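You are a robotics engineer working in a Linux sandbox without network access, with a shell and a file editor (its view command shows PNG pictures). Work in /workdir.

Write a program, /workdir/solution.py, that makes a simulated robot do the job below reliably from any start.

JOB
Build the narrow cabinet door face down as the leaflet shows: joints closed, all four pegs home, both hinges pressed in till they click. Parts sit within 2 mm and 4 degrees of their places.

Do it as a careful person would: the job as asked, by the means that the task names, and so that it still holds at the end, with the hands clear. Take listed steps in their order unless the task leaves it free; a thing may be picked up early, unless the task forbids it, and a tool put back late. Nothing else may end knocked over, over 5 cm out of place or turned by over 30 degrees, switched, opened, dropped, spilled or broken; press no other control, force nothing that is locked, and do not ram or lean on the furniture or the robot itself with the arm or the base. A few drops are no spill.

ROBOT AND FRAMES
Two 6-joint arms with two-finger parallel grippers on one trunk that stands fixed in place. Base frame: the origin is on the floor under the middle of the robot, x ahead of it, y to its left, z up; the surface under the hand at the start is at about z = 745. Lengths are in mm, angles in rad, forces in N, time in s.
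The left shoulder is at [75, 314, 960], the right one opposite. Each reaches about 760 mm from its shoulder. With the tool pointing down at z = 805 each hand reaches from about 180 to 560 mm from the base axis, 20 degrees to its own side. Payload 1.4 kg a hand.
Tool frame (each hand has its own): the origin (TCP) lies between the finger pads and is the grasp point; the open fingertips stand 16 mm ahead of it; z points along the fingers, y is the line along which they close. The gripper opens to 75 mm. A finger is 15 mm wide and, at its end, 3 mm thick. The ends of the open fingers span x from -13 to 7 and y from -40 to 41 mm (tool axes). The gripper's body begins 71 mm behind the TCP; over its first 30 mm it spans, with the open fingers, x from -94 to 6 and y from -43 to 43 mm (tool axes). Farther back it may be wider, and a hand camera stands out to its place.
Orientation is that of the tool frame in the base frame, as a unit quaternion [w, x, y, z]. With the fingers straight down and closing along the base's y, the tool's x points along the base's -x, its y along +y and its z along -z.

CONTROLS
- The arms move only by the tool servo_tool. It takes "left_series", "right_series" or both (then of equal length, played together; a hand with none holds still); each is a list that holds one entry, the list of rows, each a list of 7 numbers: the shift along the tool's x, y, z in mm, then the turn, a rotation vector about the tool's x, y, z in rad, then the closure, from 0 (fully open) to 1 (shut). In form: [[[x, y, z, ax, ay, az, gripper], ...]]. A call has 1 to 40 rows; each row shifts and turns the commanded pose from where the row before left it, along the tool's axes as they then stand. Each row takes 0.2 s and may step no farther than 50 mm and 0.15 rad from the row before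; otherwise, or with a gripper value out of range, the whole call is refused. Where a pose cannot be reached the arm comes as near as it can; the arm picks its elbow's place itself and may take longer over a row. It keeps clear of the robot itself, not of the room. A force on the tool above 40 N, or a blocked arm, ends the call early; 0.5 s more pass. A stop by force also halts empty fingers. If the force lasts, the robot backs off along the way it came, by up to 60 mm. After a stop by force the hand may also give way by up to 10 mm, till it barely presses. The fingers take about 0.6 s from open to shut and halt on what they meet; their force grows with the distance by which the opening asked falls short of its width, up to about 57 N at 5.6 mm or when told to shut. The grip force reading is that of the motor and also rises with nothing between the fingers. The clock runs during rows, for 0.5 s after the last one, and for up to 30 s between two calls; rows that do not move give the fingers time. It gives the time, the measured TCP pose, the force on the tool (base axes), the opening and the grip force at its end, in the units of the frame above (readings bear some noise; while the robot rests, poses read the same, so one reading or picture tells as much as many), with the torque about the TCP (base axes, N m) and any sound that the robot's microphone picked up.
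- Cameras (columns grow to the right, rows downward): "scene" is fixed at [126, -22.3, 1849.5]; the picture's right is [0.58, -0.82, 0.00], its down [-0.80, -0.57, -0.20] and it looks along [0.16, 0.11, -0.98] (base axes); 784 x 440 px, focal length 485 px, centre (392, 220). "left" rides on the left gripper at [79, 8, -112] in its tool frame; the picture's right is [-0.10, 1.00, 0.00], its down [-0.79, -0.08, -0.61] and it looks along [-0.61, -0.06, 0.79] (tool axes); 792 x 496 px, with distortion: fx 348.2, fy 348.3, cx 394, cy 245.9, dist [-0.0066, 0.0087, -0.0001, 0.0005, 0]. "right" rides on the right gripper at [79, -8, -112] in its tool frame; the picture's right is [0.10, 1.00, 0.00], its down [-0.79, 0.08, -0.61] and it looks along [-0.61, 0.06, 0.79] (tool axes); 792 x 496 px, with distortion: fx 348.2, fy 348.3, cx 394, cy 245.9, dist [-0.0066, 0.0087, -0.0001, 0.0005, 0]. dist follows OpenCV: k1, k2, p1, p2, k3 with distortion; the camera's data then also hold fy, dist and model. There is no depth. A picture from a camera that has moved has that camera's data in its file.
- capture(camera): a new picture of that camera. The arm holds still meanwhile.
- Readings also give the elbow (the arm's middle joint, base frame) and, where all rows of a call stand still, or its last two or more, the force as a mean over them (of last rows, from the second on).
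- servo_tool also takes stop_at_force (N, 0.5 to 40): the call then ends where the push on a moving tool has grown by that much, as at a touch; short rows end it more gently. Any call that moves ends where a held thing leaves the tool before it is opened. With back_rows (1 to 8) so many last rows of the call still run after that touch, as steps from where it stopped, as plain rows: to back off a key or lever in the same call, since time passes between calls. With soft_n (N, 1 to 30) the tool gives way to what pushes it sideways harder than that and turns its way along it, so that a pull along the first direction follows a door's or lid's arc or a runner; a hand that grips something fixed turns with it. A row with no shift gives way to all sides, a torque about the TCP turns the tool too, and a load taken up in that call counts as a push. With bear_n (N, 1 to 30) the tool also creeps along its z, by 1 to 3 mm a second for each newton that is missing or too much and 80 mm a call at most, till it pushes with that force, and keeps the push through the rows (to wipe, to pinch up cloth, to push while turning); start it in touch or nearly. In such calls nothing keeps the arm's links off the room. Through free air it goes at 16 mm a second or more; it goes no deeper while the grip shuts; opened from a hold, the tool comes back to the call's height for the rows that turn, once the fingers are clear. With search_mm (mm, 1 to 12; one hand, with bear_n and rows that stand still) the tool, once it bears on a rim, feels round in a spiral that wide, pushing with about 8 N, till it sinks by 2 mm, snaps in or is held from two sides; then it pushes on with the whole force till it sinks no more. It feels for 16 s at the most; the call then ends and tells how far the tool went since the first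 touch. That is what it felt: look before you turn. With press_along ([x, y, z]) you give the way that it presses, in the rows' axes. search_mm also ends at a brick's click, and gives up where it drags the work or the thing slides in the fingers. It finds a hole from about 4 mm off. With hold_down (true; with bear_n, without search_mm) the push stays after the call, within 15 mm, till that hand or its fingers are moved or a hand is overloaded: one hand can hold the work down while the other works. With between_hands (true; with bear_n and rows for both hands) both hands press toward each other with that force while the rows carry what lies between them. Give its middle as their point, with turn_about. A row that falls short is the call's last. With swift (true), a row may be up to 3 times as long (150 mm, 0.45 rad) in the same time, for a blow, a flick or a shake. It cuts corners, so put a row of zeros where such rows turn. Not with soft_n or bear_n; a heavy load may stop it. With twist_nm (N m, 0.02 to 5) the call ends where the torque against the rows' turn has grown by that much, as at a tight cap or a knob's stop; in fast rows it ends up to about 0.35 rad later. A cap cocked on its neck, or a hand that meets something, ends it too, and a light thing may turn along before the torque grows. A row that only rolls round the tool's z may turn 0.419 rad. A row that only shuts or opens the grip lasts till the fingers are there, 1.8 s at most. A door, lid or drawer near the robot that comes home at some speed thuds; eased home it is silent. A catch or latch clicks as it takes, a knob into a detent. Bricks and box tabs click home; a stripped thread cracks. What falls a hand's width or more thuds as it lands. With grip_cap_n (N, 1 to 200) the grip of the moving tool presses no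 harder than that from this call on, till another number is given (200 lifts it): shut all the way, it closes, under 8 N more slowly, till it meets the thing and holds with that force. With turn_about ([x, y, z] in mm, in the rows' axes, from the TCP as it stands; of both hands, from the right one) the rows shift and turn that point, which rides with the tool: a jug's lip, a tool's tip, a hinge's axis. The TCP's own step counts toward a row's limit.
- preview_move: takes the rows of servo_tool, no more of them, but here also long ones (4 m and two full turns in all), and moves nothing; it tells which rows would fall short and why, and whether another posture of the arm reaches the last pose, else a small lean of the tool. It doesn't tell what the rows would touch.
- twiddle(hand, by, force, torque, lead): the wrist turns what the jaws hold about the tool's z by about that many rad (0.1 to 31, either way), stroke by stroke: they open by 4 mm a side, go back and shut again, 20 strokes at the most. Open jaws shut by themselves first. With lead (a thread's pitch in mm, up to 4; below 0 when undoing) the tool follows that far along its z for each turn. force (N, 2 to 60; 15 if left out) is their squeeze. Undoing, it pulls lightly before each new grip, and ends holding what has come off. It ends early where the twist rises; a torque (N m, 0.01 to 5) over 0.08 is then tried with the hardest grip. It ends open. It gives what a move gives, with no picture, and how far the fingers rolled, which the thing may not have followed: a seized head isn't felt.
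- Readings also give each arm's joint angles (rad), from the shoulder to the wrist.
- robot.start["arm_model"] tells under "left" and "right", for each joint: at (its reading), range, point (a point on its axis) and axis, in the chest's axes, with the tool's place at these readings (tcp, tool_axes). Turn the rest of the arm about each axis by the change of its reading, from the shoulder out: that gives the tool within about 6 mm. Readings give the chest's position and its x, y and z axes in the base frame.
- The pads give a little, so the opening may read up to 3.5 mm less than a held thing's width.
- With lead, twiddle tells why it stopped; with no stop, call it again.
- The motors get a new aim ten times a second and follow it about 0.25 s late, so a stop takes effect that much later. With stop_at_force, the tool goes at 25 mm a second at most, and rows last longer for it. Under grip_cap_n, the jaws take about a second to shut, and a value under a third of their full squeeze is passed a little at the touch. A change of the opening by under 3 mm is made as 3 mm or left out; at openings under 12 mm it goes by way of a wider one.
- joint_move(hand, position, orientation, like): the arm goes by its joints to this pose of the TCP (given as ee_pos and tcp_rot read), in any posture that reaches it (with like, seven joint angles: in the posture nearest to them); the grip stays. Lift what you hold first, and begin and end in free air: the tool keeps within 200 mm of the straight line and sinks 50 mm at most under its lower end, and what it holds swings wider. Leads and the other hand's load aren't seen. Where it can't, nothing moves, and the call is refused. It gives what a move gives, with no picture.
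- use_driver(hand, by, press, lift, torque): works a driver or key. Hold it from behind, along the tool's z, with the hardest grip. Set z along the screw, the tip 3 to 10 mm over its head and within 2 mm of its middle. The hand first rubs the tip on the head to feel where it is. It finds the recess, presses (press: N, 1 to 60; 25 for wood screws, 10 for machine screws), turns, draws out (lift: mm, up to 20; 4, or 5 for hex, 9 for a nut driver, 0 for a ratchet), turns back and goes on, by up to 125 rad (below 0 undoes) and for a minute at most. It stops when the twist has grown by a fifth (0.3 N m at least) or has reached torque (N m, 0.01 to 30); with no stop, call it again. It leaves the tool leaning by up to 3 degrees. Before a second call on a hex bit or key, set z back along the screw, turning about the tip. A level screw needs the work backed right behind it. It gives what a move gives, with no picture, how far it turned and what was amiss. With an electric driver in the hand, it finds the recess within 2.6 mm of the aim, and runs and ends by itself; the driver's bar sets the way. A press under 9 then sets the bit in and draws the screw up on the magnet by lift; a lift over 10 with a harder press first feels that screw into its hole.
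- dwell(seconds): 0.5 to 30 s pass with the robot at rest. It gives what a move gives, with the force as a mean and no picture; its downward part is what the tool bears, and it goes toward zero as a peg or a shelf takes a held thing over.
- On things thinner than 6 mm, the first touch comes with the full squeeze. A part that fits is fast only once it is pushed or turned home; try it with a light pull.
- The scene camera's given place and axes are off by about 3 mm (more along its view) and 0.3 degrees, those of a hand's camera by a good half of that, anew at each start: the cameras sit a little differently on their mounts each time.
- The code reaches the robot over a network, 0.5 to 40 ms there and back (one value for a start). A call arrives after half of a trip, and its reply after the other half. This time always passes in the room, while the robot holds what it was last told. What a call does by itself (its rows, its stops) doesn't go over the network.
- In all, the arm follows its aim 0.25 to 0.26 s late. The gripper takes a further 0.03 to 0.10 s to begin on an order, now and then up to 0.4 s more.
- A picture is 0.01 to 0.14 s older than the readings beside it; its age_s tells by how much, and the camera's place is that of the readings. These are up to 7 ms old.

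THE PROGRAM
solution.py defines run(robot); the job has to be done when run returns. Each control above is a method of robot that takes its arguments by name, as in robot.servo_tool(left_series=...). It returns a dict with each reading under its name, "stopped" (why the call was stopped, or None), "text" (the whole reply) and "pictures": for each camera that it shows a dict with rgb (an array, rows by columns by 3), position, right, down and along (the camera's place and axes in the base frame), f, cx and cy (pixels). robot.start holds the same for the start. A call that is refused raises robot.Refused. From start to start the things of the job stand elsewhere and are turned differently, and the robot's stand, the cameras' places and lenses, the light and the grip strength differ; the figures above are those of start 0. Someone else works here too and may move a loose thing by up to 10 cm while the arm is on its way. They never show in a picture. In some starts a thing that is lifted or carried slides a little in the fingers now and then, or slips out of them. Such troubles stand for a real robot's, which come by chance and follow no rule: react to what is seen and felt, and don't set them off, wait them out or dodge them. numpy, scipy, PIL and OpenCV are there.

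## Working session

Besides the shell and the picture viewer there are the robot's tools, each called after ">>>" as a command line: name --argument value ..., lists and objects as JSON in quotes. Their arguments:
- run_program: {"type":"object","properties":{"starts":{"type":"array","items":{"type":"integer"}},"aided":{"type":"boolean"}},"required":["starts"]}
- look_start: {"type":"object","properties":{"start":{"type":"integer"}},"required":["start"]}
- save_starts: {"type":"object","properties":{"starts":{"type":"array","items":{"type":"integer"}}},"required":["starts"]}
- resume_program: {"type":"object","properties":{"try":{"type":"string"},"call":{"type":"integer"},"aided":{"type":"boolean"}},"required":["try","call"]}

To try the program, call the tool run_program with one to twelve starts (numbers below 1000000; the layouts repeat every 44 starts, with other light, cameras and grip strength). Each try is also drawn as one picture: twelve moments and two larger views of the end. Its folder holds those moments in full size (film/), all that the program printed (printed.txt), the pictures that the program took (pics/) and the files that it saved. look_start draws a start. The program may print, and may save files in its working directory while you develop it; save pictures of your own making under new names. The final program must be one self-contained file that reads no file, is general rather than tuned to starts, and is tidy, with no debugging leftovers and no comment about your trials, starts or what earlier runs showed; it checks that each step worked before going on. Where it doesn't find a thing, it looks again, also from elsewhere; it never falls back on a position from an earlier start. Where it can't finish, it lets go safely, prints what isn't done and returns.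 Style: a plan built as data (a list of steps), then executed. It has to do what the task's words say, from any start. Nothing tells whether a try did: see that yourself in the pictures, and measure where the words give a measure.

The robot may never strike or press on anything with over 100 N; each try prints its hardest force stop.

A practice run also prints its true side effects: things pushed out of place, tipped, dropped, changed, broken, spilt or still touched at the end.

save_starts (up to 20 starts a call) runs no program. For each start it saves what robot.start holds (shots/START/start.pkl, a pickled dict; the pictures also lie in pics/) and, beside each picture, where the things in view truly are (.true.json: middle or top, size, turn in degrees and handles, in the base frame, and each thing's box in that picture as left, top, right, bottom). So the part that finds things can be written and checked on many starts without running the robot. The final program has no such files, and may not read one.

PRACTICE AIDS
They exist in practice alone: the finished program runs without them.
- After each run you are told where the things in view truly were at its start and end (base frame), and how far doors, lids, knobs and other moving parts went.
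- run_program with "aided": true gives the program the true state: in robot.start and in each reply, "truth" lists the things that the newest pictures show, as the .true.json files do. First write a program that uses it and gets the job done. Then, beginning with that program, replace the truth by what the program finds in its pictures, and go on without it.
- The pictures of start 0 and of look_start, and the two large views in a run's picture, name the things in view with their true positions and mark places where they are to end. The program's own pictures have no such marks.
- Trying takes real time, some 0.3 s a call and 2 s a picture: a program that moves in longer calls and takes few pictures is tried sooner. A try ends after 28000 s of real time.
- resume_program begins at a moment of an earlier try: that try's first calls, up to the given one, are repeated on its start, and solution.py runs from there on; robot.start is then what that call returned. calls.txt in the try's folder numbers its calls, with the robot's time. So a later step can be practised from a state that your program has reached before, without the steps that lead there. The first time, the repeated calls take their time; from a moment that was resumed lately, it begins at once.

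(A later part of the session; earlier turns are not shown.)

>>> run_program --starts '[312,313,314,315,316,317,318,319,320,321,322,323]' --aided true

```text
start 312: the program ran to its end; ended at 1895 s after 956 calls; force stops 0; side effects: none; picture: runs/045_start312/film.png
truly, at the start (base frame, mm): bored stile middle [501.0, 96.0, 763.0], turned -90.0 degrees; plain stile middle [396.0, 461.0, 763.0], turned 0.0 degrees; door rail middle [283.0, -149.0, 763.0], turned 83.0 degrees; door rail middle [287.0, -64.0, 763.0], turned 78.0 degrees; raised door panel middle [455.0, -189.0, 760.0], turned -90.0 degrees; walnut peg middle [451.0, 376.0, 772.0], turned -90.0 degrees; walnut peg middle [451.0, 331.0, 772.0], turned -90.0 degrees; walnut peg middle [501.0, 376.0, 772.0], turned -90.0 degrees; walnut peg middle [501.0, 331.0, 772.0], turned -90.0 degrees; press-in hinge middle [290.0, 354.0, 790.0], turned -90.0 degrees; press-in hinge middle [582.0, 394.0, 766.0], turned 30.0 degrees; door layout board middle [488.0, 96.0, 756.0], turned -90.0 degrees; cabinet door leaflet middle [651.0, 96.0, 887.0], turned -90.0 degrees
truly, at the end (base frame, mm): bored stile middle [505.0, 90.0, 763.0], turned -90.0 degrees; plain stile middle [404.0, 90.0, 763.0], turned 90.0 degrees; door rail middle [454.0, -35.0, 763.0], turned 90.0 degrees; door rail middle [454.0, 213.0, 763.0], turned -90.0 degrees; raised door panel middle [455.0, 89.0, 760.0], turned -90.0 degrees; walnut peg middle [492.0, -34.0, 775.0], turned 124.0 degrees; walnut peg middle [492.0, 214.0, 775.0], turned -79.0 degrees; walnut peg middle [416.0, -34.0, 775.0], turned 34.0 degrees; walnut peg middle [416.0, 214.0, 775.0], turned 77.0 degrees; press-in hinge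 middle [508.0, 152.0, 798.0], turned -90.0 degrees; press-in hinge middle [508.0, 28.0, 798.0], turned -90.0 degrees; folded orange t-shirt middle [404.0, -481.0, 774.0], turned -89.0 degrees; folded orange t-shirt middle [412.0, -478.0, 754.0], turned -91.0 degrees; door layout board middle [488.0, 96.0, 756.0], turned -90.0 degrees
Setback: the left arm was stopped: injected: the held thing left the tool
Setback: the left arm was stopped: injected: the held thing left the tool
Setback: the peg has dodged the fingers
Setback: the left arm was stopped: injected: the held thing left the tool
Setback: the right arm was stopped: injected: the held thing left the tool

start 313: the program ran to its end; ended at 1668 s after 888 calls; force stops 0; side effects: none; picture: runs/045_start313/film.png
truly, at the start (base frame, mm): bored stile middle [451.0, 46.0, 763.0], turned -90.0 degrees; plain stile middle [346.0, 411.0, 763.0], turned 0.0 degrees; door rail middle [257.0, -79.0, 763.0], turned 141.0 degrees; door rail middle [230.0, -288.0, 763.0], turned -140.0 degrees; raised door panel middle [405.0, -239.0, 760.0], turned -90.0 degrees; walnut peg middle [401.0, 326.0, 772.0], turned -90.0 degrees; walnut peg middle [401.0, 281.0, 772.0], turned -90.0 degrees; walnut peg middle [451.0, 326.0, 772.0], turned -90.0 degrees; walnut peg middle [451.0, 281.0, 772.0], turned -90.0 degrees; press-in hinge middle [240.0, 304.0, 790.0], turned -90.0 degrees; press-in hinge middle [320.0, 304.0, 790.0], turned -90.0 degrees; door layout board middle [438.0, 46.0, 756.0], turned -90.0 degrees; cabinet door leaflet middle [601.0, 46.0, 887.0], turned -90.0 degrees
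truly, at the end (base frame, mm): bored stile middle [455.0, 46.0, 763.0], turned -90.0 degrees; plain stile middle [354.0, 46.0, 763.0], turned 90.0 degrees; door rail middle [404.0, 170.0, 763.0], turned -90.0 degrees; door rail middle [406.0, -78.0, 763.0], turned 90.0 degrees; raised door panel middle [405.0, 46.0, 760.0], turned -90.0 degrees; walnut peg middle [287.0, 324.0, 758.0], turned 85.0 degrees; walnut peg middle [367.0, -78.0, 775.0], turned -123.0 degrees; walnut peg middle [444.0, -78.0, 775.0], turned -166.0 degrees; walnut peg middle [442.0, 170.0, 775.0], turned -57.0 degrees; press-in hinge middle [240.0, 304.0, 790.0], turned -90.0 degrees; press-in hinge middle [320.0, 304.0, 790.0], turned -90.0 degrees; folded orange t-shirt middle [354.0, -531.0, 774.0], turned -89.0 degrees; folded orange t-shirt middle [362.0, -528.0, 754.0], turned -91.0 degrees; door layout board middle [438.0, 46.0, 756.0], turned -90.0 degrees
Setback: the left arm was stopped: injected: the held thing left the tool
Setback: the left arm was stopped: injected: the held thing left the tool
Setback: the left arm was stopped: injected: the held thing left the tool
Setback: the peg is not between the fingers
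Setback: the peg is not where it was
Setback: the left arm was stopped: injected: the held thing left the tool
Setback: the peg does not find its hole
Setback: no clear way for the left arm
Setback: no clear way for the left arm
Setback: no clear way for the left arm
Setback: the left arm was stopped: stopped in row 18 (left hand): the held thing left the tool; the commanded pose is now the measured one
Setback: the peg lies where no grip takes it to its place
Setback: the peg lies where no grip takes it to its place
Setback: the peg lies where no grip takes it to its place
Setback: the peg lies where no grip takes it to its place
Setback: the peg lies where no grip takes it to its place
Setback: the peg lies where no grip takes it to its place
Setback: the peg lies where no grip takes it to its place
Setback: the peg lies where no grip takes it to its place

start 314: the program ran to its end; ended at 2944 s after 1790 calls; force stops 0; side effects: none; picture: runs/045_start314/film.png
truly, at the start (base frame, mm): bored stile middle [501.0, 146.0, 763.0], turned -90.0 degrees; plain stile middle [396.0, 511.0, 763.0], turned 0.0 degrees; door rail middle [310.0, -89.0, 763.0], turned -90.0 degrees; door rail middle [293.0, -206.0, 763.0], turned 90.0 degrees; raised door panel middle [455.0, -139.0, 760.0], turned -90.0 degrees; walnut peg middle [451.0, 426.0, 772.0], turned -90.0 degrees; walnut peg middle [451.0, 381.0, 772.0], turned -90.0 degrees; walnut peg middle [501.0, 426.0, 772.0], turned -90.0 degrees; walnut peg middle [501.0, 381.0, 772.0], turned -90.0 degrees; press-in hinge middle [242.0, 264.0, 760.0], turned 91.0 degrees; press-in hinge middle [372.0, 430.0, 766.0], turned -90.0 degrees; door layout board middle [488.0, 146.0, 756.0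], turned -90.0 degrees; cabinet door leaflet middle [651.0, 146.0, 887.0], turned -90.0 degrees
truly, at the end (base frame, mm): bored stile middle [504.0, 143.0, 763.0], turned -91.0 degrees; plain stile middle [404.0, 146.0, 763.0], turned 89.0 degrees; door rail middle [457.0, 268.0, 763.0], turned -91.0 degrees; door rail middle [451.0, 20.0, 763.0], turned 89.0 degrees; raised door panel middle [455.0, 145.0, 760.0], turned -91.0 degrees; walnut peg middle [495.0, 267.0, 775.0], turned -103.0 degrees; walnut peg middle [489.0, 19.0, 775.0], turned -144.0 degrees; walnut peg middle [450.0, 108.0, 770.0], turned -94.0 degrees; walnut peg middle [466.0, 347.0, 758.0], turned -34.0 degrees; press-in hinge middle [243.0, 264.0, 760.0], turned 91.0 degrees; press-in hinge middle [373.0, 430.0, 766.0], turned -90.0 degrees; folded orange t-shirt middle [404.0, -431.0, 774.0], turned -89.0 degrees; folded orange t-shirt middle [413.0, -428.0, 754.0], turned -91.0 degrees; door layout board middle [489.0, 146.0, 756.0], turned -90.0 degrees
Setback: the right arm was stopped: stopped in row 5 (right hand): the held thing left the tool; the commanded pose is now the measured one
Setback: the left arm was stopped: injected: the held thing left the tool
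Setback: the left arm was stopped: injected: the held thing left the tool
Setback: the peg is not in its hole
Setback: the peg does not find its hole
Setback: the left arm was stopped: injected: the held thing left the tool
Setback: the left arm was stopped: injected: the held thing left the tool
Setback: the left hand has met something
Setback: the left arm was stopped: injected: the held thing left the tool
Setback: the left arm was stopped: injected: the held thing left the tool
Setback: the peg does not find its hole
Setback: the peg is not where it was
Setback: the peg does not find its hole
Setback: the peg is not where it was
Setback: the peg is not where it was
Setback: the left arm was stopped: injected: the held thing left the tool
Setback: the peg lies where no grip takes it to its place
Setback: the peg lies where no grip takes it to its place
Setback: the peg lies where no grip takes it to its place
Setback: the peg lies where no grip takes it to its place
Setback: the peg lies where no grip takes it to its place
Setback: the peg lies where no grip takes it to its place
Setback: the peg lies where no grip takes it to its place
Setback: the peg lies where no grip takes it to its place
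Setback: the peg lies where no grip takes it to its place
Setback: the peg lies where no grip takes it to its place
Setback: the peg lies where no grip takes it to its place
Setback: the peg lies where no grip takes it to its place

start 315: the program ran to its end; ended at 1562 s after 868 calls; force stops 0; side effects: none; picture: runs/045_start315/film.png
truly, at the start (base frame, mm): bored stile middle [500.0, -54.0, 763.0], turned -90.0 degrees; plain stile middle [577.0, 277.0, 763.0], turned 2.0 degrees; door rail middle [280.0, -262.0, 763.0], turned -133.0 degrees; door rail middle [302.0, -393.0, 763.0], turned 80.0 degrees; raised door panel middle [455.0, -339.0, 760.0], turned -90.0 degrees; walnut peg middle [451.0, 226.0, 772.0], turned -90.0 degrees; walnut peg middle [451.0, 181.0, 772.0], turned -90.0 degrees; walnut peg middle [501.0, 226.0, 772.0], turned -90.0 degrees; walnut peg middle [501.0, 181.0, 772.0], turned -90.0 degrees; press-in hinge middle [263.0, 230.0, 766.0], turned -99.0 degrees; press-in hinge middle [370.0, 204.0, 790.0], turned -90.0 degrees; door layout board middle [488.0, -54.0, 756.0], turned -90.0 degrees; cabinet door leaflet middle [651.0, -54.0, 887.0], turned -90.0 degrees
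truly, at the end (base frame, mm): bored stile middle [506.0, -47.0, 763.0], turned -90.0 degrees; plain stile middle [405.0, -47.0, 763.0], turned 90.0 degrees; door rail middle [455.0, 77.0, 763.0], turned -90.0 degrees; door rail middle [455.0, -171.0, 763.0], turned 90.0 degrees; raised door panel middle [456.0, -47.0, 760.0], turned 90.0 degrees; walnut peg middle [493.0, 77.0, 775.0], turned 56.0 degrees; walnut peg middle [494.0, -171.0, 775.0], turned -167.0 degrees; walnut peg middle [417.0, 77.0, 775.0], turned -102.0 degrees; walnut peg middle [417.0, -171.0, 775.0], turned 97.0 degrees; press-in hinge middle [509.0, -109.0, 798.0], turned -90.0 degrees; press-in hinge middle [509.0, 15.0, 798.0], turned -90.0 degrees; folded orange t-shirt middle [404.0, -631.0, 774.0], turned -89.0 degrees; folded orange t-shirt middle [412.0, -628.0, 754.0], turned -91.0 degrees; door layout board middle [488.0, -54.0, 756.0], turned -90.0 degrees
Setback: the right arm was stopped: injected: the held thing left the tool
Setback: the left arm was stopped: injected: the held thing left the tool
Setback: the left arm was stopped: injected: the held thing left the tool
Setback: the peg is not where it was
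Setback: the right arm was stopped: injected: the held thing left the tool

start 316: the program ran to its end; ended at 1618 s after 920 calls; force stops 0; side effects: none; picture: runs/045_start316/film.png
truly, at the start (base frame, mm): bored stile middle [551.0, 96.0, 763.0], turned -90.0 degrees; plain stile middle [421.0, 383.0, 763.0], turned 94.0 degrees; door rail middle [313.0, -61.0, 763.0], turned 147.0 degrees; door rail middle [355.0, -193.0, 763.0], turned 138.0 degrees; raised door panel middle [505.0, -189.0, 760.0], turned -90.0 degrees; walnut peg middle [501.0, 376.0, 772.0], turned -90.0 degrees; walnut peg middle [501.0, 331.0, 772.0], turned -90.0 degrees; walnut peg middle [551.0, 376.0, 772.0], turned -90.0 degrees; walnut peg middle [551.0, 331.0, 772.0], turned -90.0 degrees; press-in hinge middle [622.0, 390.0, 766.0], turned 137.0 degrees; press-in hinge middle [305.0, 384.0, 766.0], turned 118.0 degrees; door layout board middle [538.0, 96.0, 756.0], turned -90.0 degrees
truly, at the end (base frame, mm): bored stile middle [555.0, 87.0, 763.0], turned -90.0 degrees; plain stile middle [455.0, 86.0, 763.0], turned 90.0 degrees; door rail middle [504.0, 211.0, 763.0], turned -90.0 degrees; door rail middle [505.0, -37.0, 763.0], turned 90.0 degrees; raised door panel middle [505.0, 88.0, 760.0], turned -90.0 degrees; walnut peg middle [542.0, 211.0, 775.0], turned -168.0 degrees; walnut peg middle [467.0, -38.0, 775.0], turned -77.0 degrees; walnut peg middle [544.0, -37.0, 775.0], turned -169.0 degrees; walnut peg middle [466.0, 210.0, 775.0], turned -41.0 degrees; press-in hinge middle [559.0, 25.0, 798.0], turned -89.0 degrees; press-in hinge middle [558.0, 149.0, 798.0], turned -89.0 degrees; folded orange t-shirt middle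 [454.0, -481.0, 774.0], turned -89.0 degrees; folded orange t-shirt middle [462.0, -478.0, 754.0], turned -91.0 degrees; door layout board middle [538.0, 96.0, 756.0], turned -90.0 degrees
Setback: the left arm was stopped: injected: the held thing left the tool
Setback: the left arm was stopped: injected: the held thing left the tool
Setback: the left arm was stopped: injected: the held thing left the tool
Setback: the left arm was stopped: injected: the held thing left the tool
Setback: the hinge is not safe in the hand

start 317: the program ran to its end; ended at 2257 s after 961 calls; force stops 0; side effects: none; picture: runs/045_start317/film.png
truly, at the start (base frame, mm): bored stile middle [461.0, 111.0, 763.0], turned -90.0 degrees; plain stile middle [359.0, 477.0, 763.0], turned 0.0 degrees; door rail middle [271.0, -32.0, 763.0], turned -174.0 degrees; door rail middle [243.0, -162.0, 763.0], turned -31.0 degrees; raised door panel middle [414.0, -173.0, 760.0], turned -90.0 degrees; walnut peg middle [414.0, 392.0, 772.0], turned -90.0 degrees; walnut peg middle [413.0, 347.0, 772.0], turned -90.0 degrees; walnut peg middle [464.0, 391.0, 772.0], turned -90.0 degrees; walnut peg middle [463.0, 346.0, 772.0], turned -90.0 degrees; press-in hinge middle [227.0, 367.0, 766.0], turned 46.0 degrees; press-in hinge middle [322.0, 385.0, 766.0], turned -78.0 degrees; door layout board middle [449.0, 111.0, 756.0], turned -90.0 degrees; cabinet door leaflet middle [612.0, 110.0, 887.0], turned -90.0 degrees
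truly, at the end (base frame, mm): bored stile middle [467.0, 109.0, 763.0], turned -90.0 degrees; plain stile middle [367.0, 110.0, 763.0], turned 90.0 degrees; door rail middle [418.0, 234.0, 763.0], turned -90.0 degrees; door rail middle [416.0, -14.0, 763.0], turned 90.0 degrees; raised door panel middle [418.0, 112.0, 760.0], turned -91.0 degrees; walnut peg middle [454.0, -15.0, 775.0], turned -147.0 degrees; walnut peg middle [456.0, 233.0, 775.0], turned -61.0 degrees; walnut peg middle [512.0, 199.0, 758.0], turned 179.0 degrees; walnut peg middle [378.0, -14.0, 775.0], turned 56.0 degrees; press-in hinge middle [227.0, 367.0, 766.0], turned 46.0 degrees; press-in hinge middle [322.0, 385.0, 766.0], turned -78.0 degrees; folded orange t-shirt middle [354.0, -481.0, 774.0], turned -89.0 degrees; folded orange t-shirt middle [362.0, -478.0, 754.0], turned -91.0 degrees; door layout board middle [449.0, 111.0, 756.0], turned -90.0 degrees; cabinet door leaflet middle [612.0, 110.0, 887.0], turned -90.0 degrees
Setback: the right arm was stopped: injected: the held thing left the tool
Setback: the left arm was stopped: injected: the held thing left the tool
Setback: the left arm was stopped: injected: the held thing left the tool
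Setback: the peg is lost
Setback: the peg is lost
Setback: the peg lies where no grip takes it to its place
Setback: the peg lies where no grip takes it to its place
Setback: the peg lies where no grip takes it to its place
Setback: the peg is lost
Setback: the peg lies where no grip takes it to its place
Setback: the peg lies where no grip takes it to its place
Setback: the peg lies where no grip takes it to its place
Setback: the peg is lost

start 318: the program ran to its end; ended at 1244 s after 720 calls; force stops 0; side effects: none; picture: runs/045_start318/film.png
truly, at the start (base frame, mm): bored stile middle [600.0, -4.0, 763.0], turned -90.0 degrees; plain stile middle [496.0, 361.0, 763.0], turned 0.0 degrees; door rail middle [403.0, -153.0, 763.0], turned -36.0 degrees; door rail middle [410.0, -339.0, 763.0], turned 90.0 degrees; raised door panel middle [555.0, -289.0, 760.0], turned -90.0 degrees; walnut peg middle [551.0, 276.0, 772.0], turned -90.0 degrees; walnut peg middle [551.0, 231.0, 772.0], turned -90.0 degrees; walnut peg middle [601.0, 276.0, 772.0], turned -90.0 degrees; walnut peg middle [601.0, 231.0, 772.0], turned -90.0 degrees; press-in hinge middle [390.0, 254.0, 790.0], turned -90.0 degrees; press-in hinge middle [484.0, 279.0, 766.0], turned -164.0 degrees; door layout board middle [588.0, -4.0, 756.0], turned -90.0 degrees
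truly, at the end (base frame, mm): bored stile middle [603.0, -5.0, 763.0], turned -90.0 degrees; plain stile middle [502.0, -4.0, 763.0], turned 90.0 degrees; door rail middle [553.0, 120.0, 763.0], turned -90.0 degrees; door rail middle [552.0, -128.0, 763.0], turned 90.0 degrees; raised door panel middle [554.0, -6.0, 760.0], turned -90.0 degrees; walnut peg middle [590.0, -129.0, 775.0], turned -123.0 degrees; walnut peg middle [591.0, 119.0, 775.0], turned -56.0 degrees; walnut peg middle [515.0, 120.0, 775.0], turned -124.0 degrees; walnut peg middle [514.0, -128.0, 775.0], turned -148.0 degrees; press-in hinge middle [606.0, 57.0, 798.0], turned -91.0 degrees; press-in hinge middle [605.0, -67.0, 798.0], turned -90.0 degrees; folded orange t-shirt middle [504.0, -581.0, 774.0], turned -89.0 degrees; folded orange t-shirt middle [512.0, -578.0, 754.0], turned -91.0 degrees
Setback: the rail is not where it was

start 319: the program ran to its end; ended at 1196 s after 738 calls; force stops 0; side effects: none; picture: runs/045_start319/film.png
truly, at the start (base frame, mm): bored stile middle [455.0, 61.0, 763.0], turned -91.0 degrees; plain stile middle [354.0, 427.0, 763.0], turned -1.0 degrees; door rail middle [234.0, -155.0, 763.0], turned -51.0 degrees; door rail middle [254.0, -25.0, 763.0], turned -89.0 degrees; raised door panel middle [407.0, -224.0, 760.0], turned -91.0 degrees; walnut peg middle [408.0, 341.0, 772.0], turned -91.0 degrees; walnut peg middle [408.0, 296.0, 772.0], turned -91.0 degrees; walnut peg middle [458.0, 341.0, 772.0], turned -91.0 degrees; walnut peg middle [458.0, 296.0, 772.0], turned -91.0 degrees; press-in hinge middle [253.0, 345.0, 766.0], turned -40.0 degrees; press-in hinge middle [342.0, 338.0, 766.0], turned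 -164.0 degrees; door layout board middle [443.0, 61.0, 756.0], turned -91.0 degrees; cabinet door leaflet middle [606.0, 59.0, 887.0], turned -91.0 degrees
truly, at the end (base frame, mm): bored stile middle [461.0, 63.0, 763.0], turned -90.0 degrees; plain stile middle [360.0, 64.0, 763.0], turned 89.0 degrees; door rail middle [409.0, -60.0, 763.0], turned 89.0 degrees; door rail middle [411.0, 188.0, 763.0], turned -91.0 degrees; raised door panel middle [410.0, 64.0, 760.0], turned -91.0 degrees; walnut peg middle [373.0, 189.0, 775.0], turned -35.0 degrees; walnut peg middle [449.0, 187.0, 775.0], turned -79.0 degrees; walnut peg middle [370.0, -60.0, 775.0], turned 180.0 degrees; walnut peg middle [447.0, -61.0, 775.0], turned -77.0 degrees; press-in hinge middle [463.0, 1.0, 798.0], turned -91.0 degrees; press-in hinge middle [464.0, 125.0, 798.0], turned -91.0 degrees; folded orange t-shirt middle [354.0, -531.0, 774.0], turned -89.0 degrees; folded orange t-shirt middle [363.0, -528.0, 754.0], turned -91.0 degrees; door layout board middle [443.0, 61.0, 756.0], turned -91.0 degrees

start 320: the program ran to its end; ended at 1601 s after 893 calls; force stops 0; side effects: none; picture: runs/045_start320/film.png
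truly, at the start (base frame, mm): bored stile middle [451.0, 96.0, 763.0], turned -90.0 degrees; plain stile middle [346.0, 461.0, 763.0], turned 0.0 degrees; door rail middle [240.0, -133.0, 763.0], turned -134.0 degrees; door rail middle [218.0, -241.0, 763.0], turned -73.0 degrees; raised door panel middle [405.0, -189.0, 760.0], turned -90.0 degrees; walnut peg middle [401.0, 376.0, 772.0], turned -90.0 degrees; walnut peg middle [401.0, 331.0, 772.0], turned -90.0 degrees; walnut peg middle [451.0, 376.0, 772.0], turned -90.0 degrees; walnut peg middle [451.0, 331.0, 772.0], turned -90.0 degrees; press-in hinge middle [240.0, 354.0, 790.0], turned -90.0 degrees; press-in hinge middle [320.0, 354.0, 790.0], turned -90.0 degrees; door layout board middle [438.0, 96.0, 756.0], turned -90.0 degrees; cabinet door leaflet middle [601.0, 96.0, 887.0], turned -90.0 degrees
truly, at the end (base frame, mm): bored stile middle [456.0, 92.0, 763.0], turned -90.0 degrees; plain stile middle [355.0, 93.0, 763.0], turned 90.0 degrees; door rail middle [405.0, 217.0, 763.0], turned -90.0 degrees; door rail middle [406.0, -31.0, 763.0], turned 90.0 degrees; raised door panel middle [405.0, 93.0, 760.0], turned -90.0 degrees; walnut peg middle [367.0, 217.0, 775.0], turned -169.0 degrees; walnut peg middle [443.0, 216.0, 775.0], turned -169.0 degrees; walnut peg middle [444.0, -32.0, 775.0], turned -133.0 degrees; walnut peg middle [367.0, -31.0, 775.0], turned 46.0 degrees; press-in hinge middle [459.0, 30.0, 798.0], turned -89.0 degrees; press-in hinge middle [458.0, 154.0, 798.0], turned -90.0 degrees; folded orange t-shirt middle [354.0, -481.0, 774.0], turned -89.0 degrees; folded orange t-shirt middle [362.0, -478.0, 754.0], turned -91.0 degrees; door layout board middle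 [438.0, 96.0, 756.0], turned -90.0 degrees; cabinet door leaflet middle [601.0, 96.0, 887.0], turned -90.0 degrees
Setback: the right arm was stopped: stopped in row 7 (right hand): the arm was blocked; the commanded pose is now the measured one
Setback: the right arm was stopped: stopped in row 5 (right hand): the arm was blocked; the commanded pose is now the measured one
Setback: the right arm was stopped: stopped in row 11 (right hand): the arm was blocked; the commanded pose is now the measured one
Setback: the right arm was stopped: stopped in row 6 (right hand): the held thing left the tool; the commanded pose is now the measured one
Setback: the left arm was stopped: injected: the held thing left the tool
Setback: the left arm was stopped: injected: the held thing left the tool
Setback: the left arm was stopped: injected: the held thing left the tool
Setback: the left arm was stopped: injected: the held thing left the tool

start 321: the program ran to its end; ended at 1529 s after 858 calls; force stops 0; side effects: none; picture: runs/045_start321/film.png
truly, at the start (base frame, mm): bored stile middle [500.0, -4.0, 763.0], turned -90.0 degrees; plain stile middle [383.0, 412.0, 762.0], turned 5.0 degrees; door rail middle [295.0, -191.0, 763.0], turned 73.0 degrees; door rail middle [372.0, -75.0, 763.0], turned -96.0 degrees; raised door panel middle [455.0, -289.0, 760.0], turned -90.0 degrees; walnut peg middle [451.0, 276.0, 772.0], turned -90.0 degrees; walnut peg middle [451.0, 231.0, 772.0], turned -90.0 degrees; walnut peg middle [501.0, 276.0, 772.0], turned -90.0 degrees; walnut peg middle [501.0, 231.0, 772.0], turned -90.0 degrees; press-in hinge middle [531.0, 285.0, 766.0], turned -139.0 degrees; press-in hinge middle [351.0, 318.0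, 766.0], turned -124.0 degrees; door layout board middle [488.0, -4.0, 756.0], turned -90.0 degrees; cabinet door leaflet middle [651.0, -4.0, 887.0], turned -90.0 degrees
truly, at the end (base frame, mm): bored stile middle [506.0, 0.0, 763.0], turned -90.0 degrees; plain stile middle [405.0, 0.0, 763.0], turned 90.0 degrees; door rail middle [456.0, -124.0, 763.0], turned 90.0 degrees; door rail middle [456.0, 124.0, 763.0], turned -90.0 degrees; raised door panel middle [456.0, -2.0, 760.0], turned -90.0 degrees; walnut peg middle [494.0, 123.0, 775.0], turned 57.0 degrees; walnut peg middle [417.0, 124.0, 775.0], turned -101.0 degrees; walnut peg middle [418.0, -124.0, 775.0], turned -90.0 degrees; press-in hinge middle [509.0, -62.0, 798.0], turned -90.0 degrees; press-in hinge middle [509.0, 62.0, 798.0], turned -90.0 degrees; folded orange t-shirt middle [404.0, -581.0, 774.0], turned -89.0 degrees; folded orange t-shirt middle [412.0, -578.0, 754.0], turned -91.0 degrees
Setback: the rail is not where it was
Setback: the left arm was stopped: injected: the held thing left the tool
Setback: the left arm was stopped: injected: the held thing left the tool
Setback: the peg lies where no grip takes it to its place
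Setback: the left arm was stopped: injected: the held thing left the tool
Setback: the hinge is not where it was

start 322: the program ran to its end; ended at 1657 s after 928 calls; force stops 0; side effects: none; picture: runs/045_start322/film.png
truly, at the start (base frame, mm): bored stile middle [501.0, 46.0, 763.0], turned -90.0 degrees; plain stile middle [413.0, 443.0, 763.0], turned 2.0 degrees; door rail middle [272.0, -64.0, 763.0], turned 25.0 degrees; door rail middle [276.0, -253.0, 763.0], turned 153.0 degrees; raised door panel middle [455.0, -239.0, 760.0], turned -90.0 degrees; press-in hinge middle [594.0, 327.0, 766.0], turned 32.0 degrees; press-in hinge middle [386.0, 323.0, 766.0], turned -137.0 degrees; folded orange t-shirt middle [404.0, -531.0, 774.0], turned -89.0 degrees; folded orange t-shirt middle [412.0, -528.0, 754.0], turned -91.0 degrees
truly, at the end (base frame, mm): bored stile middle [506.0, 55.0, 763.0], turned -90.0 degrees; plain stile middle [405.0, 55.0, 763.0], turned 90.0 degrees; door rail middle [455.0, 179.0, 763.0], turned -90.0 degrees; door rail middle [455.0, -69.0, 763.0], turned 90.0 degrees; raised door panel middle [454.0, 53.0, 760.0], turned -89.0 degrees; walnut peg middle [417.0, 179.0, 775.0], turned 34.0 degrees; walnut peg middle [493.0, 179.0, 775.0], turned -79.0 degrees; walnut peg middle [417.0, -69.0, 775.0], turned 180.0 degrees; walnut peg middle [494.0, -70.0, 775.0], turned -81.0 degrees; press-in hinge middle [509.0, -7.0, 798.0], turned -90.0 degrees; press-in hinge middle [509.0, 117.0, 798.0], turned -90.0 degrees; folded orange t-shirt middle [404.0, -531.0, 774.0], turned -89.0 degrees; folded orange t-shirt middle [412.0, -528.0, 754.0], turned -91.0 degrees; door layout board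 middle [488.0, 46.0, 756.0], turned -90.0 degrees
Setback: the left arm was stopped: injected: the held thing left the tool
Setback: the left arm was stopped: injected: the held thing left the tool
Setback: the left arm was stopped: injected: the held thing left the tool
Setback: the hinge is not safe in the hand
Setback: the left arm was stopped: stopped in row 13 (left hand): the held thing left the tool; the commanded pose is now the measured one
Setback: the left arm was stopped: injected: the held thing left the tool

start 323: the program ran to its end; ended at 1914 s after 1203 calls; force stops 0; side effects: none; picture: runs/045_start323/film.png
truly, at the start (base frame, mm): bored stile middle [551.0, 96.0, 763.0], turned -90.0 degrees; plain stile middle [423.0, 454.0, 763.0], turned 175.0 degrees; door rail middle [349.0, -76.0, 763.0], turned -147.0 degrees; door rail middle [360.0, -239.0, 763.0], turned 90.0 degrees; raised door panel middle [505.0, -189.0, 760.0], turned -90.0 degrees; walnut peg middle [501.0, 376.0, 772.0], turned -90.0 degrees; walnut peg middle [501.0, 331.0, 772.0], turned -90.0 degrees; walnut peg middle [551.0, 376.0, 772.0], turned -90.0 degrees; walnut peg middle [551.0, 331.0, 772.0], turned -90.0 degrees; press-in hinge middle [340.0, 354.0, 790.0], turned -90.0 degrees; press-in hinge middle [420.0, 354.0, 790.0], turned -90.0 degrees; door layout board middle [538.0, 96.0, 756.0], turned -90.0 degrees
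truly, at the end (base frame, mm): bored stile middle [542.0, 95.0, 763.0], turned -91.0 degrees; plain stile middle [441.0, 97.0, 763.0], turned 89.0 degrees; door rail middle [495.0, 220.0, 763.0], turned -91.0 degrees; door rail middle [489.0, -28.0, 763.0], turned 89.0 degrees; raised door panel middle [493.0, 96.0, 760.0], turned -91.0 degrees; walnut peg middle [533.0, 219.0, 775.0], turned -170.0 degrees; walnut peg middle [451.0, -27.0, 775.0], turned -80.0 degrees; walnut peg middle [527.0, -29.0, 775.0], turned -170.0 degrees; walnut peg middle [456.0, 221.0, 775.0], turned -80.0 degrees; press-in hinge middle [544.0, 33.0, 798.0], turned -91.0 degrees; press-in hinge middle [547.0, 157.0, 798.0], turned -91.0 degrees; folded orange t-shirt middle [454.0, -481.0, 774.0], turned -89.0 degrees; folded orange t-shirt middle [462.0, -478.0, 754.0], turned -91.0 degrees; door layout board middle [539.0, 96.0, 756.0], turned -90.0 degrees
Setback: the left arm was stopped: injected: the held thing left the tool
Setback: the peg is not in its hole
Setback: the left arm was stopped: injected: the held thing left the tool
Setback: the left arm was stopped: injected: the held thing left the tool
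Setback: the door is not to be seen against the bench
```

```bash
cd /workdir; for r in 313 320 321 323; do echo "== $r"; grep -e PASSED -e SETBACK -e END -e CRASH -e DROP runs/045_start$r/notes.txt | cut -c1-150; done
```

```text
== 313
[40] PASSED bored stile against the fence
[95] PASSED left rail
[159] PASSED right rail
[216] PASSED panel
[289] PASSED plain stile
[299] DROP peg 2 15
[300] SETBACK the left arm was stopped: injected: the held thing left the tool 
[328] DROP peg 23 28
[329] SETBACK the left arm was stopped: injected: the held thing left the tool 
[351] DROP peg 3 17
[352] SETBACK the left arm was stopped: injected: the held thing left the tool 
[432] PASSED far left peg
[483] PASSED far right peg
[492] SETBACK the peg is not between the fingers 
[556] PASSED near right peg
[558] SETBACK the peg is not where it was 
[578] DROP peg 18 39
[579] SETBACK the left arm was stopped: injected: the held thing left the tool 
[745] SETBACK the peg does not find its hole 
[747] SETBACK no clear way for the left arm 
[749] SETBACK no clear way for the left arm 
[751] SETBACK no clear way for the left arm 
[778] SETBACK the left arm was stopped: stopped in row 18 (left hand): the held thing left the tool; the commanded pose is now the measured one 
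[802] SETBACK the peg lies where no grip takes it to its place 
[812] SETBACK the peg lies where no grip takes it to its place 
[822] SETBACK the peg lies where no grip takes it to its place 
[832] SETBACK the peg lies where no grip takes it to its place 
[842] SETBACK the peg lies where no grip takes it to its place 
[852] SETBACK the peg lies where no grip takes it to its place 
[862] SETBACK the peg lies where no grip takes it to its place 
[872] SETBACK the peg lies where no grip takes it to its place 
[884] END ['near left peg', 'left hinge', 'right hinge', 'panel centred'] time 1667.80 cpu 266.20
== 320
[44] PASSED bored stile against the fence
[131] PASSED left rail
[165] SETBACK the right arm was stopped: stopped in row 7 (right hand): the arm was blocked; the commanded pose is now the measured one 
[221] PASSED right rail
[250] SETBACK the right arm was stopped: stopped in row 5 (right hand): the arm was blocked; the commanded pose is now the measured one 
[252] SETBACK the right arm was stopped: stopped in row 11 (right hand): the arm was blocked; the commanded pose is now the measured one 
[278] PASSED panel
[310] SETBACK the right arm was stopped: stopped in row 6 (right hand): the held thing left the tool; the commanded pose is now the measured one 
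[380] PASSED plain stile
[390] DROP peg 16 22
[391] SETBACK the left arm was stopped: injected: the held thing left the tool 
[423] DROP peg 3 26
[424] SETBACK the left arm was stopped: injected: the held thing left the tool 
[446] DROP peg 3 14
[447] SETBACK the left arm was stopped: injected: the held thing left the tool 
[506] PASSED far left peg
[517] DROP peg 9 26
[518] SETBACK the left arm was stopped: injected: the held thing left the tool 
[582] PASSED far right peg
[623] PASSED near right peg
[707] PASSED near left peg
[743] PASSED left hinge
[795] PASSED right hinge
[887] PASSED panel centred
[889] END [] time 1601.50 cpu 233.14
== 321
[40] PASSED bored stile against the fence
[46] SETBACK the rail is not where it was 
[108] PASSED left rail
[154] PASSED right rail
[213] PASSED panel
[296] PASSED plain stile
[309] DROP peg 7 12
[310] SETBACK the left arm was stopped: injected: the held thing left the tool 
[375] PASSED far left peg
[387] DROP peg 5 26
[388] SETBACK the left arm was stopped: injected: the held thing left the tool 
[445] PASSED far right peg
[490] PASSED near right peg
[490] SETBACK the peg lies where no grip takes it to its place 
[592] PASSED near left peg
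[689] PASSED left hinge
[699] DROP hinge 14 40
[700] SETBACK the left arm was stopped: injected: the held thing left the tool 
[731] SETBACK the hinge is not where it was 
[807] PASSED right hinge
[853] PASSED panel centred
[855] END [] time 1528.60 cpu 248.24
== 323
[40] PASSED bored stile against the fence
[55] DROP rail 7 26
[56] SETBACK the left arm was stopped: injected: the held thing left the tool 
[116] PASSED left rail
[164] PASSED right rail
[244] PASSED panel
[318] PASSED plain stile
[362] PASSED far left peg
[716] SETBACK the peg is not in its hole 
[839] PASSED far right peg
[906] PASSED near right peg
[939] DROP peg 8 12
[940] SETBACK the left arm was stopped: injected: the held thing left the tool 
[1019] PASSED near left peg
[1053] PASSED left hinge
[1064] DROP hinge 8 33
[1065] SETBACK the left arm was stopped: injected: the held thing left the tool 
[1143] PASSED right hinge
[1145] SETBACK the door is not to be seen against the bench 
[1198] PASSED panel centred
[1200] END [] time 1913.80 cpu 240.83
```

```bash
cd /workdir; cat src/p8_hands.py
```

```text
from p7_parts import *
# ---------------------------------------------------------------- picking up, carrying and setting down

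SNUG, ROOMY, WIDE = 9, 15, 22
GRASPED = variances(0.7, 0.7, 0.3, 0.004, 0.004, 0.008)
PINCHED = variances(1, 1, 0, 0, 0, 0.015)
SET_DOWN = variances(2, 2, 0.1, 0.001, 0.001, 0.03)
SPARE_SPOTS = list(itertools.product((-90, -130, -170, -210), range(-300, 301, 60)))


class Hands(Shop):
    """Chooses grips and arms, and moves things from place to place, by way of spare spots where one grip won't do."""

    # ---- choosing

    def rough_costs(self, thing, places, finesse=1.0):
        """For each place, arm and grip: how awkward that is for the joints; a stretched arm is unsteady."""
        tools = np.array(places)[:, None] @ np.array([grip.T for grip in thing.grips])
        lowest = (tools[..., 2, :3] @ hand_body(0).corners.T).min(-1) + tools[..., 2, 3]
        floor = np.array([min(BOARD_Z, apply(T, thing.shape.corners)[:, 2].min()) for T in places])
        costs = []
        for arm in self.arms:
            q = np.array([self.chart.rough_joints(arm.hand, at(z=z) @ tools) for z in (0, 45)])
            room = np.nan_to_num(np.minimum(q - np.maximum(JOINT_LOW, (-9, -9, 0.45, -9, -9, -9)), JOINT_HIGH - q), nan=-1).min(0)
            cost = 2 * np.exp(-room / 0.15).sum(-1) + 10 * finesse * np.exp(-room[..., 2] / 0.2) + [grip.cost for grip in thing.grips]
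            costs.append(np.where((room.min(-1) > 0.09) & (lowest > floor[:, None] + 0.5), cost, np.inf))
        return np.concatenate(costs, 1)

    def leeway(self, thing, T, grip, spare=SNUG):
        """How near the open hand comes to other things on its way down to this grip."""
        body, tool = hand_body(min(75, grip.width + spare)), T @ grip.T
        if self.room(body, tool, [(self.bench.T, GROUND)], 2) < 0.5:
            return 0.0
        others = self.clutter(thing)
        return min(self.room(body, raised(tool, z), others, 12) for z in (0, 15, 35))

    def spare_places(self, thing):
        """Where the thing may be let go on the board, each with the place in which it then comes to rest."""
        places, rests = [], thing.rests + [fall for fall in thing.falls if fall[0] is thing.rest_like(thing.T)]
        for (rest, _), (x, y), yaw in itertools.product(rests, SPARE_SPOTS, np.arange(0, 360, 30) * DEG):
            if thing.shape is PEG and (tilt_of(thing.T) < 1 or np.cos(yaw) > -0.4 if tilt_of(rest) else yaw):
                continue
            T = at(yaw=yaw) @ rest
            T[:2, 3] += (x, y) - apply(T, thing.shape.middle)[:2]
            if self.on_board(thing, self.bench.T @ T, 4):
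                places.append((T, T))
                if thing.shape is HINGE and not tilt_of(rest):
                    places.append((T @ at(x=-16) @ pose(ry(-15 * DEG)) @ at(x=16), T))
        return places

    def is_free(self, thing, T, room=12):
        in_the_open = apply(T, thing.shape.corners)[:, 0].min() > ROBOT.high[0] + 11
        return in_the_open and self.room(thing.shape, T, self.clutter(thing), room) >= room

    def choose(self, thing, goals, most):
        """The cost and the first move of the easiest way to any goal: arm, grip, and the goal or else a spare place.

        A goal is a list of places that the thing has to pass in one grip. A flat part that is to be fitted
        had better be laid level first.
        """
        spare, count = self.spare_places(thing), len(thing.grips)
        drops = [self.bench.T @ drop for drop, _ in spare]
        rests = [self.bench.T @ rest for _, rest in spare]
        tables = {'start': ([[thing.T]], self.rough_costs(thing, [thing.T])),
                  'goal': ([[place.T for place in goal] for goal in goals],
                           np.array([self.rough_costs(thing, [place.T for place in goal], 2).max(0) for goal in goals])),
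                  'drop': ([[T] for T in drops], self.rough_costs(thing, drops)),
                  'rest': ([[T] for T in rests], self.rough_costs(thing, rests))}
        start, goal, drop, rest = (costs for _, costs in tables.values())
        drop += self.brink([apply(T, thing.shape.middle) for T in drops])[:, None] * (1 if thing.shape.bright else 2)
        goal += np.tile([0 if thing.shape.bright else 3 * grip.slant ** 6 + 8 * max(0, 0.45 - grip.slant) for grip in thing.grips], 2)
        for grip in thing.snags:
            start += np.tile([4 * np.exp(-np.linalg.norm(gap(grip.T, other.T) * (1, 1, 1, 30, 30, 30)) / 8) for other in thing.grips], 2)
        checked = set()
        for _ in range(1500):
            held, links = [start[0]], []
            for _ in range(most):
                down = held[-1] + drop
                up = down.min(1)[:, None] + 4 + rest
                held.append(up.min(0))
                links.append((up.argmin(0), down.argmin(1)))
            totals = np.array(held)[:, None] + goal
            totals[0] += 20 * (thing.shape.bright and tilt_of(thing.T) > 0.03 and len(goals[0]) > 1)
            hops, g, k = np.unravel_index(totals.argmin(), totals.shape)
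            if np.isinf(totals.min()):
                break
            way = [('goal', g, k)]
            for spots, grips in links[:hops][::-1]:
                way += [('rest', spots[k], k), ('drop', spots[k], grips[spots[k]])]
                k = grips[spots[k]]
            way.append(('start', 0, k))
            fresh = [entry for entry in way if entry not in checked]
            if not fresh:
                target = goals[g] if not hops else [Place(self.bench, T) for T in spare[way[-2][1]]]
                return totals.min(), self.arms[k // count], thing.grips[k % count], target, not hops
            for table, row, k in fresh:
                checked.add((table, row, k))
                places, costs = tables[table]
                if table == 'drop' and not self.is_free(thing, places[row][0]):
                    costs[row] = np.inf
                    continue
                room = min(self.leeway(thing, T, thing.grips[k % count]) for T in places[row])
                cost = 8 * np.exp((1 - room) / 2.5) if room >= 1 else np.inf
                for twin in (k % count, k % count + count):
                    costs[row, twin] += cost
                    checked.add((table, row, twin))
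        return np.inf, None, None, None, False

    # ---- handling

    def lift_for(self, thing, tool):
        """How far the hand has to rise for its fingertips to be over the thing."""
        return apply(thing.T, thing.shape.corners)[:, 2].max() - apply(tool, FINGERTIP)[2]

    def reach(self, arm, T):
        q = arm.joints(T, 0.02)
        if q is None:
            raise OutOfReach('the %s arm cannot reach that far' % arm.hand)
        self.travel(arm, q)

    def take(self, arm, thing, grip):
        spare = max((WIDE, ROOMY, SNUG), key=lambda spare: min(spare / 2, self.leeway(thing, thing.T, grip, spare)))
        lift = self.lift_for(thing, thing.T @ grip.T)
        thing.snags.append(grip)
        self.open(arm, grip.width + spare)
        self.reach(arm, raised(thing.T @ grip.T, lift + 22))
        for height in (lift + 5, 0):
            seen = thing in self.look(arm, thing).seen or thing.seat
            self.make_sure(thing, seen and np.linalg.norm(arm.miss(thing.T @ grip.T)[3:]) < 0.5, 'is not where it was')
            arm.straight(raised(thing.T @ grip.T, height))
        arm.settle(thing.T @ grip.T, (1.2, 1.2, 1.0, 0.015, 0.015, 0.015), FINGERTIP, tries=5)
        self.make_sure(thing, np.linalg.norm(arm.miss(thing.T @ grip.T, FINGERTIP)[:3]) < 3.5, 'is not reached by the fingers')
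        if thing.shape is PEG and tilt_of(thing.T) > 1:
            arm.stoop(2.5 - arm.miss(thing.T @ grip.T, FINGERTIP)[2], FINGERTIP)
        arm.grip(0)
        self.chart.loosen(thing, PINCHED)
        self.make_sure(thing, -5 < arm.opening - grip.width < 2.5, 'is not between the fingers')
        seen = thing in self.look(arm, thing).seen or thing.shape is PEG
        note('took', thing.name, arm.hand, seen, arm.opening, arm.miss(thing.T @ grip.T, FINGERTIP) * (1, 1, 1, 57, 57, 57))
        self.make_sure(thing, seen and np.linalg.norm(arm.miss(thing.T @ grip.T, FINGERTIP) * (1, 1, 1, 5, 5, 5)) < 5.3, 'has dodged the fingers')
        arm.load, arm.hold, arm.width = thing, inv(arm.tool) @ thing.T, arm.opening
        if thing.shape is PEG:
            arm.hold = nudge(inv(grip.T), gap(inv(grip.T), arm.hold) * (1, 0, 1, 0, 1, 0))
        thing.T, thing.seat, thing.slack = thing.T, None, GRASPED * (1 if thing.shape.bright else 4)
        thing.sure, arm.pinch = True, apply(inv(arm.hold), FINGERTIP)
        if not thing.joined:
            self.pick_up(arm)
        thing.snags.clear()

    def pick_up(self, arm):
        """Lifts the load, first drawing it out from under the robot's own shelf if it reaches that far."""
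        start = arm.tool
        under = ROBOT.high[0] + 5 - apply(arm.load.T, arm.load.shape.corners)[:, 0].min()
        if under > 4 and arm.joints(at(x=under, z=12) @ start, 0.02) is not None:
            arm.straight(raised(start, 11), free=False)
            start = at(x=under) @ start
            arm.straight(raised(start, 13), free=False)
        arm.straight(raised(start, 24))
        self.check_load(arm)

    @staticmethod
    def make_sure(thing, holds, trouble):
        if not holds:
            thing.lose()
            raise Setback('the %s %s' % (thing.name, trouble))

    def open(self, arm, opening):
        if abs(arm.opening - min(opening, 75)) > 3:
            arm.grip(opening)

    def check_load(self, arm):
        """Looks at the load, which has to be in the hand still and, unless it is a peg, plain to see and not far slid."""
        view, thing = self.look(arm), arm.load
        slid = np.linalg.norm(apply(inv(arm.hold), FINGERTIP) - arm.pinch) > 11 and thing.shape is HINGE and not thing.joined
        if not arm.holds or slid or thing.shape is not PEG and thing not in view.seen:
            raise Setback('the %s is not safe in the hand' % thing.name)

    def tool_for(self, arm, place):
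        return place.T @ inv(arm.hold)

    def steer(self, arm, place, point, tolerance, way=UP, **how):
        """Brings a point of the load to its place, and looks again until the pictures agree."""
        for _ in range(3):
            arm.settle(self.tool_for(arm, place), tolerance, apply(arm.hold, point), way, **how)
            self.check_load(arm)
            if abs(arm.astray(self.tool_for(arm, place), tolerance, apply(arm.hold, point), way)[0]).max() < 1.3:
                return True
        return False

    def lower(self, arm, place, height=20):
        """Carries the load over its place and down to just above it."""
        self.reach(arm, self.tool_for(arm, place.moved(z=height)))
        self.check_load(arm)
        arm.straight(self.tool_for(arm, place.moved(z=3)))

    def let_go(self, arm, spare, rest=None, spread=SET_DOWN):
        """Opens the hand and lifts it clear; rest is where the load will settle. Returns whether it is seen there."""
        thing, T = arm.load, arm.tool @ arm.hold
        if rest:
            self.chart.tie(thing, rest.base, spread, rest.offset)
        elif thing.shape.bright:
            self.chart.put(thing, at(*T[:2, 3], BOARD_Z, yaw_of(T)), spread)
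        else:
            self.chart.put(thing, T, variances(1, 1, 2, 0.02, 0.02, 0.02))
        arm.load = None
        arm.unburden()
        arm.grip(arm.opening + spare + 2)
        arm.straight(raised(arm.tool, self.lift_for(thing, arm.tool) + 15), free=False)
        arm.resync()
        return self.watch(arm, thing)

    def touch_down(self, arm, drop, rest):
        arm.straight(self.tool_for(arm, drop.moved(z=3)))
        arm.settle(self.tool_for(arm, drop.moved(z=2)), (2, 2, 1, 0.015, 0.015, 0.03), arm.hold[:3, 3])
        arm.straight(self.tool_for(arm, drop.moved(z=-0.5)), free=False)
        return self.let_go(arm, SNUG, rest)

    def set_down(self, arm, drop, rest):
        thing = arm.load
        self.reach(arm, self.tool_for(arm, drop.moved(z=20)))
        self.check_load(arm)
        if not self.touch_down(arm, drop, rest):
            thing.lose()
            self.make_sure(thing, self.confirm(thing), 'did not stay where it was put')

    def fetch(self, things, goals):
        """Gets the handiest of some things into a hand that can take it along a goal; returns the arm and that goal."""
        for _ in range(6):
            ways = [(*self.choose(thing, goals, 0 if thing.joined else 3), thing) for thing in things]
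            cost, arm, grip, target, final, thing = min(ways, key=lambda way: way[0])
            thing.known = thing.joined or np.isfinite(cost)
            self.make_sure(thing, np.isfinite(cost), 'lies where no grip takes it to its place')
            note('fetch', thing.name, arm.hand, cost, final, self.in_door(thing.T)[:3, 3], tilt_of(thing.T) / DEG, 'grip', grip.T[:3, 3], grip.T[:3, 2])
            self.take(arm, thing, grip)
            if final:
                return arm, target
            self.set_down(arm, *target)
            things = [thing]
        raise Setback('the %s keeps coming to lie wrong' % thing.name)

    def move_aside(self, thing, zones):
        """Sets the thing down on a spare spot or near where it lies, outside the first of some zones that allows it."""
        here = inv(self.bench.T) @ thing.T
        shifts = itertools.product(range(-120, 121, 20), repeat=2)
        rests = [at(*here[:2, 3] + shift, 0, yaw_of(here)) @ thing.rests[-int(tilt_of(here) > 1)][0] for shift in shifts]
        rests = [T for T in rests if self.on_board(thing, self.bench.T @ T, 4)]
        rests += [rest for drop, rest in self.spare_places(thing) if drop is rest]
        for zone, room in itertools.product(zones, (25, 10)):
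            goals = [[Place(self.bench, T)] for T in rests
                     if clearance(thing.shape, T, zone, np.eye(4), 12) >= 12 and self.is_free(thing, self.bench.T @ T, room)]
            if goals and self.choose(thing, goals, 1)[0] < 40:
                arm, (rest,) = self.fetch([thing], goals)
                return self.set_down(arm, rest, rest)
        raise Setback('there is no room to put the %s aside' % thing.name)

    def unload(self, arm):
        """Leaves what the hand holds in its joint, or else on the nearest free spot, level if the hand can do that."""
        thing = arm.load
        if thing.joined:
            return self.let_go(arm, 5)
        self.rise(arm, apply(thing.T, thing.shape.corners)[:, 2].min(), 24)
        here = inv(self.bench.T) @ thing.T
        rest = thing.rest_like(here)
        heading = np.arctan2(here[1, 2], here[0, 2]) if thing.shape is PEG and tilt_of(rest) else yaw_of(here)
        spots = sorted([tuple(here[:2, 3])] + SPARE_SPOTS, key=lambda spot: np.linalg.norm(spot - here[:2, 3]))
        for R, (x, y), turn in itertools.product((rz(heading) @ rest[:3, :3], here[:3, :3]), spots, (0, -0.6, 0.6)):
            place = Place(self.bench, pose(rz(turn) @ R, (x, y, -(thing.shape.corners @ R[2]).min())))
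            tool = self.tool_for(arm, place)
            if self.on_board(thing, place.T, 15) and self.is_free(thing, place.T) and all(
                    arm.joints(raised(tool, z)) is not None for z in (0, 45)) and self.room(
                    hand_body(arm.opening + SNUG), tool, self.obstacles(), 1) > -1:
                self.reach(arm, raised(tool, 20))
                self.look(arm)
                return self.touch_down(arm, place, place)
        self.shove(arm, raised(arm.tool, -150), -UP, 2, arm.hold[:3, 3], 6.0)
        arm.ease(-UP)
        self.let_go(arm, SNUG)
        thing.lose()

    @staticmethod
    def rise(arm, z, height):
        """Lifts the hand straight up till what is now at z is height over the board, or as far as the arm reaches."""
        for share in (1, 0.6, 0.3):
            above = raised(arm.tool, share * max(0, BOARD_Z + height - z))
            if arm.joints(above, 0.015) is not None:
                return arm.straight(above, free=False)

    def fallen(self, thing):
        """Takes a thing that has left the hand to lie right below."""
        T = at(yaw=yaw_of(thing.T)) if thing.shape.bright else pose(thing.T[:3, :3])
        T[:2, 3] = thing.T[:2, 3]
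        self.chart.put(thing, raised(T, self.floor(thing, T) - apply(T, thing.shape.corners)[:, 2].min()), SET_DOWN)

    def free_hands(self, height):
        """After a setback: sets down what is held, notes what was lost, and lifts the hands to a height."""
        for arm in self.arms:
            if arm.hand in self.parked:
                continue
            arm.follow([arm.q + arm.give], free=False)
            arm.unburden()
            if arm.load:
                arm.load.lose()
            if arm.holds:
                self.unload(arm)
            elif arm.load and not arm.load.joined:
                self.fallen(arm.load)
            arm.load = None
            if arm.opening < 74 and arm.closure > 0.95:
                arm.grip(arm.opening + SNUG)
            self.rise(arm, apply(arm.tool, FINGERTIP)[2], height)
            arm.resync()

    # ---- pushing

    def shove(self, arm, tool, way, most, point, step=3.0, enough=0.4, haste=1.0, play=1.3):
        """Moves along way toward the pose tool, pressing harder while it sticks; returns how far it stays short.

        Where it strays by more than play it first goes back into line, and presses sideways if that did not help.
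        """
        force, aside, strayed, waits = 0.0, np.zeros(3), np.zeros(3), 0
        with contextlib.suppress(Blocked):
            for _ in range(60):
                miss = arm.miss(tool, point)[:3]
                short = miss @ way
                across = (miss - short * way) * (1, 1, 0.4 if arm.load else 1)
                note('shove', short, force, (arm.miss(tool, point) * (1, 1, 1, 1000, 1000, 1000)).round(1), aside, arm.force)
                if short < enough or force > most or np.linalg.norm(arm.force) > most + 11:
                    break
                astray = np.linalg.norm(across) > play * (1 + 0.2 * waits) and np.linalg.norm(aside) < 1.5
                if astray and across @ strayed > 0.5 * strayed @ strayed:
                    aside = aside + 0.15 * across
                elif across @ aside < np.linalg.norm(aside):
                    aside = aside * 0.5 * (across @ aside > 0)
                strayed, waits = across * astray, (waits + 1) * astray
                ahead = 0 if astray else min(step, short + 0.5)
                arm.straight(at(*way * (ahead - short)) @ tool, force=way * force + aside, point=point, free=False, pace=8.0)
                gained = short - arm.miss(tool, point)[:3] @ way
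                if not astray:
                    force += haste * (0.35 * force + 1 if gained < 0.3 * ahead else -0.4 * force if gained > 1.3 * ahead else 0)
        return arm.miss(tool, point)[:3] @ way

    @staticmethod
    def push_postures(height):
        """Tool poses against an edge of some height, with opening and cost: spread fingers head on, or shut ones side on."""
        postures = [(ry(pitch * DEG) @ DOWN, 70, abs(pitch + 32) / 57) for pitch in range(-40, -14, 5)]
        postures += [(ry(pitch * DEG) @ rz(yaw * DEG) @ DOWN, 0, 1.5 + abs(pitch + 22) / 57) for pitch in (-10, -20, -30) for yaw in (90, -90)]
        for R, opening, cost in postures:
            fingers = Body(hand_body(opening).solids[:2], 1.0).points @ R.T
            lift = 4.5 - fingers[:, 2].min()
            yield pose(R, (-fingers[fingers[:, 2] + lift < height, 0].max(), 0, lift)), opening, cost

    def push(self, edge, height, distance, most, haste=1.0):
        """Pushes a part's edge by distance along its x; returns how far the fingers went beyond where the edge was."""
        options = []
        for (offset, opening, cost), arm in itertools.product(self.push_postures(height), self.arms):
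            tools = [edge.T @ at(x=x, z=z) @ offset for x, z in ((-5, 30), (-5, 0), (distance, 0))]
            joints = [arm.joints(T, 0.1) for T in tools]
            room = min(self.room(hand_body(opening), T, self.clutter(), 10) for T in tools[:2])
            if all(q is not None for q in joints) and room > 1.5:
                options.append((cost - room / 20 + 4 * np.exp(-(joints[2][2] - 0.5) / 0.3), arm, offset, opening))
        if not options:
            raise Setback('no room to push')
        _, arm, offset, opening = min(options, key=lambda option: option[0])
        note('push', arm.hand, opening, offset[:3, 2], offset[:3, 3])
        self.open(arm, opening)
        self.reach(arm, edge.T @ at(x=-5, z=30) @ offset)
        self.look(arm)
        arm.straight(edge.T @ at(x=-5) @ offset)
        arm.settle(edge.T @ at(x=-5) @ offset, (1.5, 1.5, 1, 0.02, 0.02, 0.012), FINGERTIP)
        way = edge.T[:3, 0]
        short = self.shove(arm, edge.T @ at(x=distance) @ offset, way, most, FINGERTIP, 4.0, haste=haste, play=2.2)
        arm.ease(way, 3)
        arm.straight(at(*(-5 * way + 30 * UP)) @ arm.tool, free=False)
        arm.resync()
        return distance - short
```

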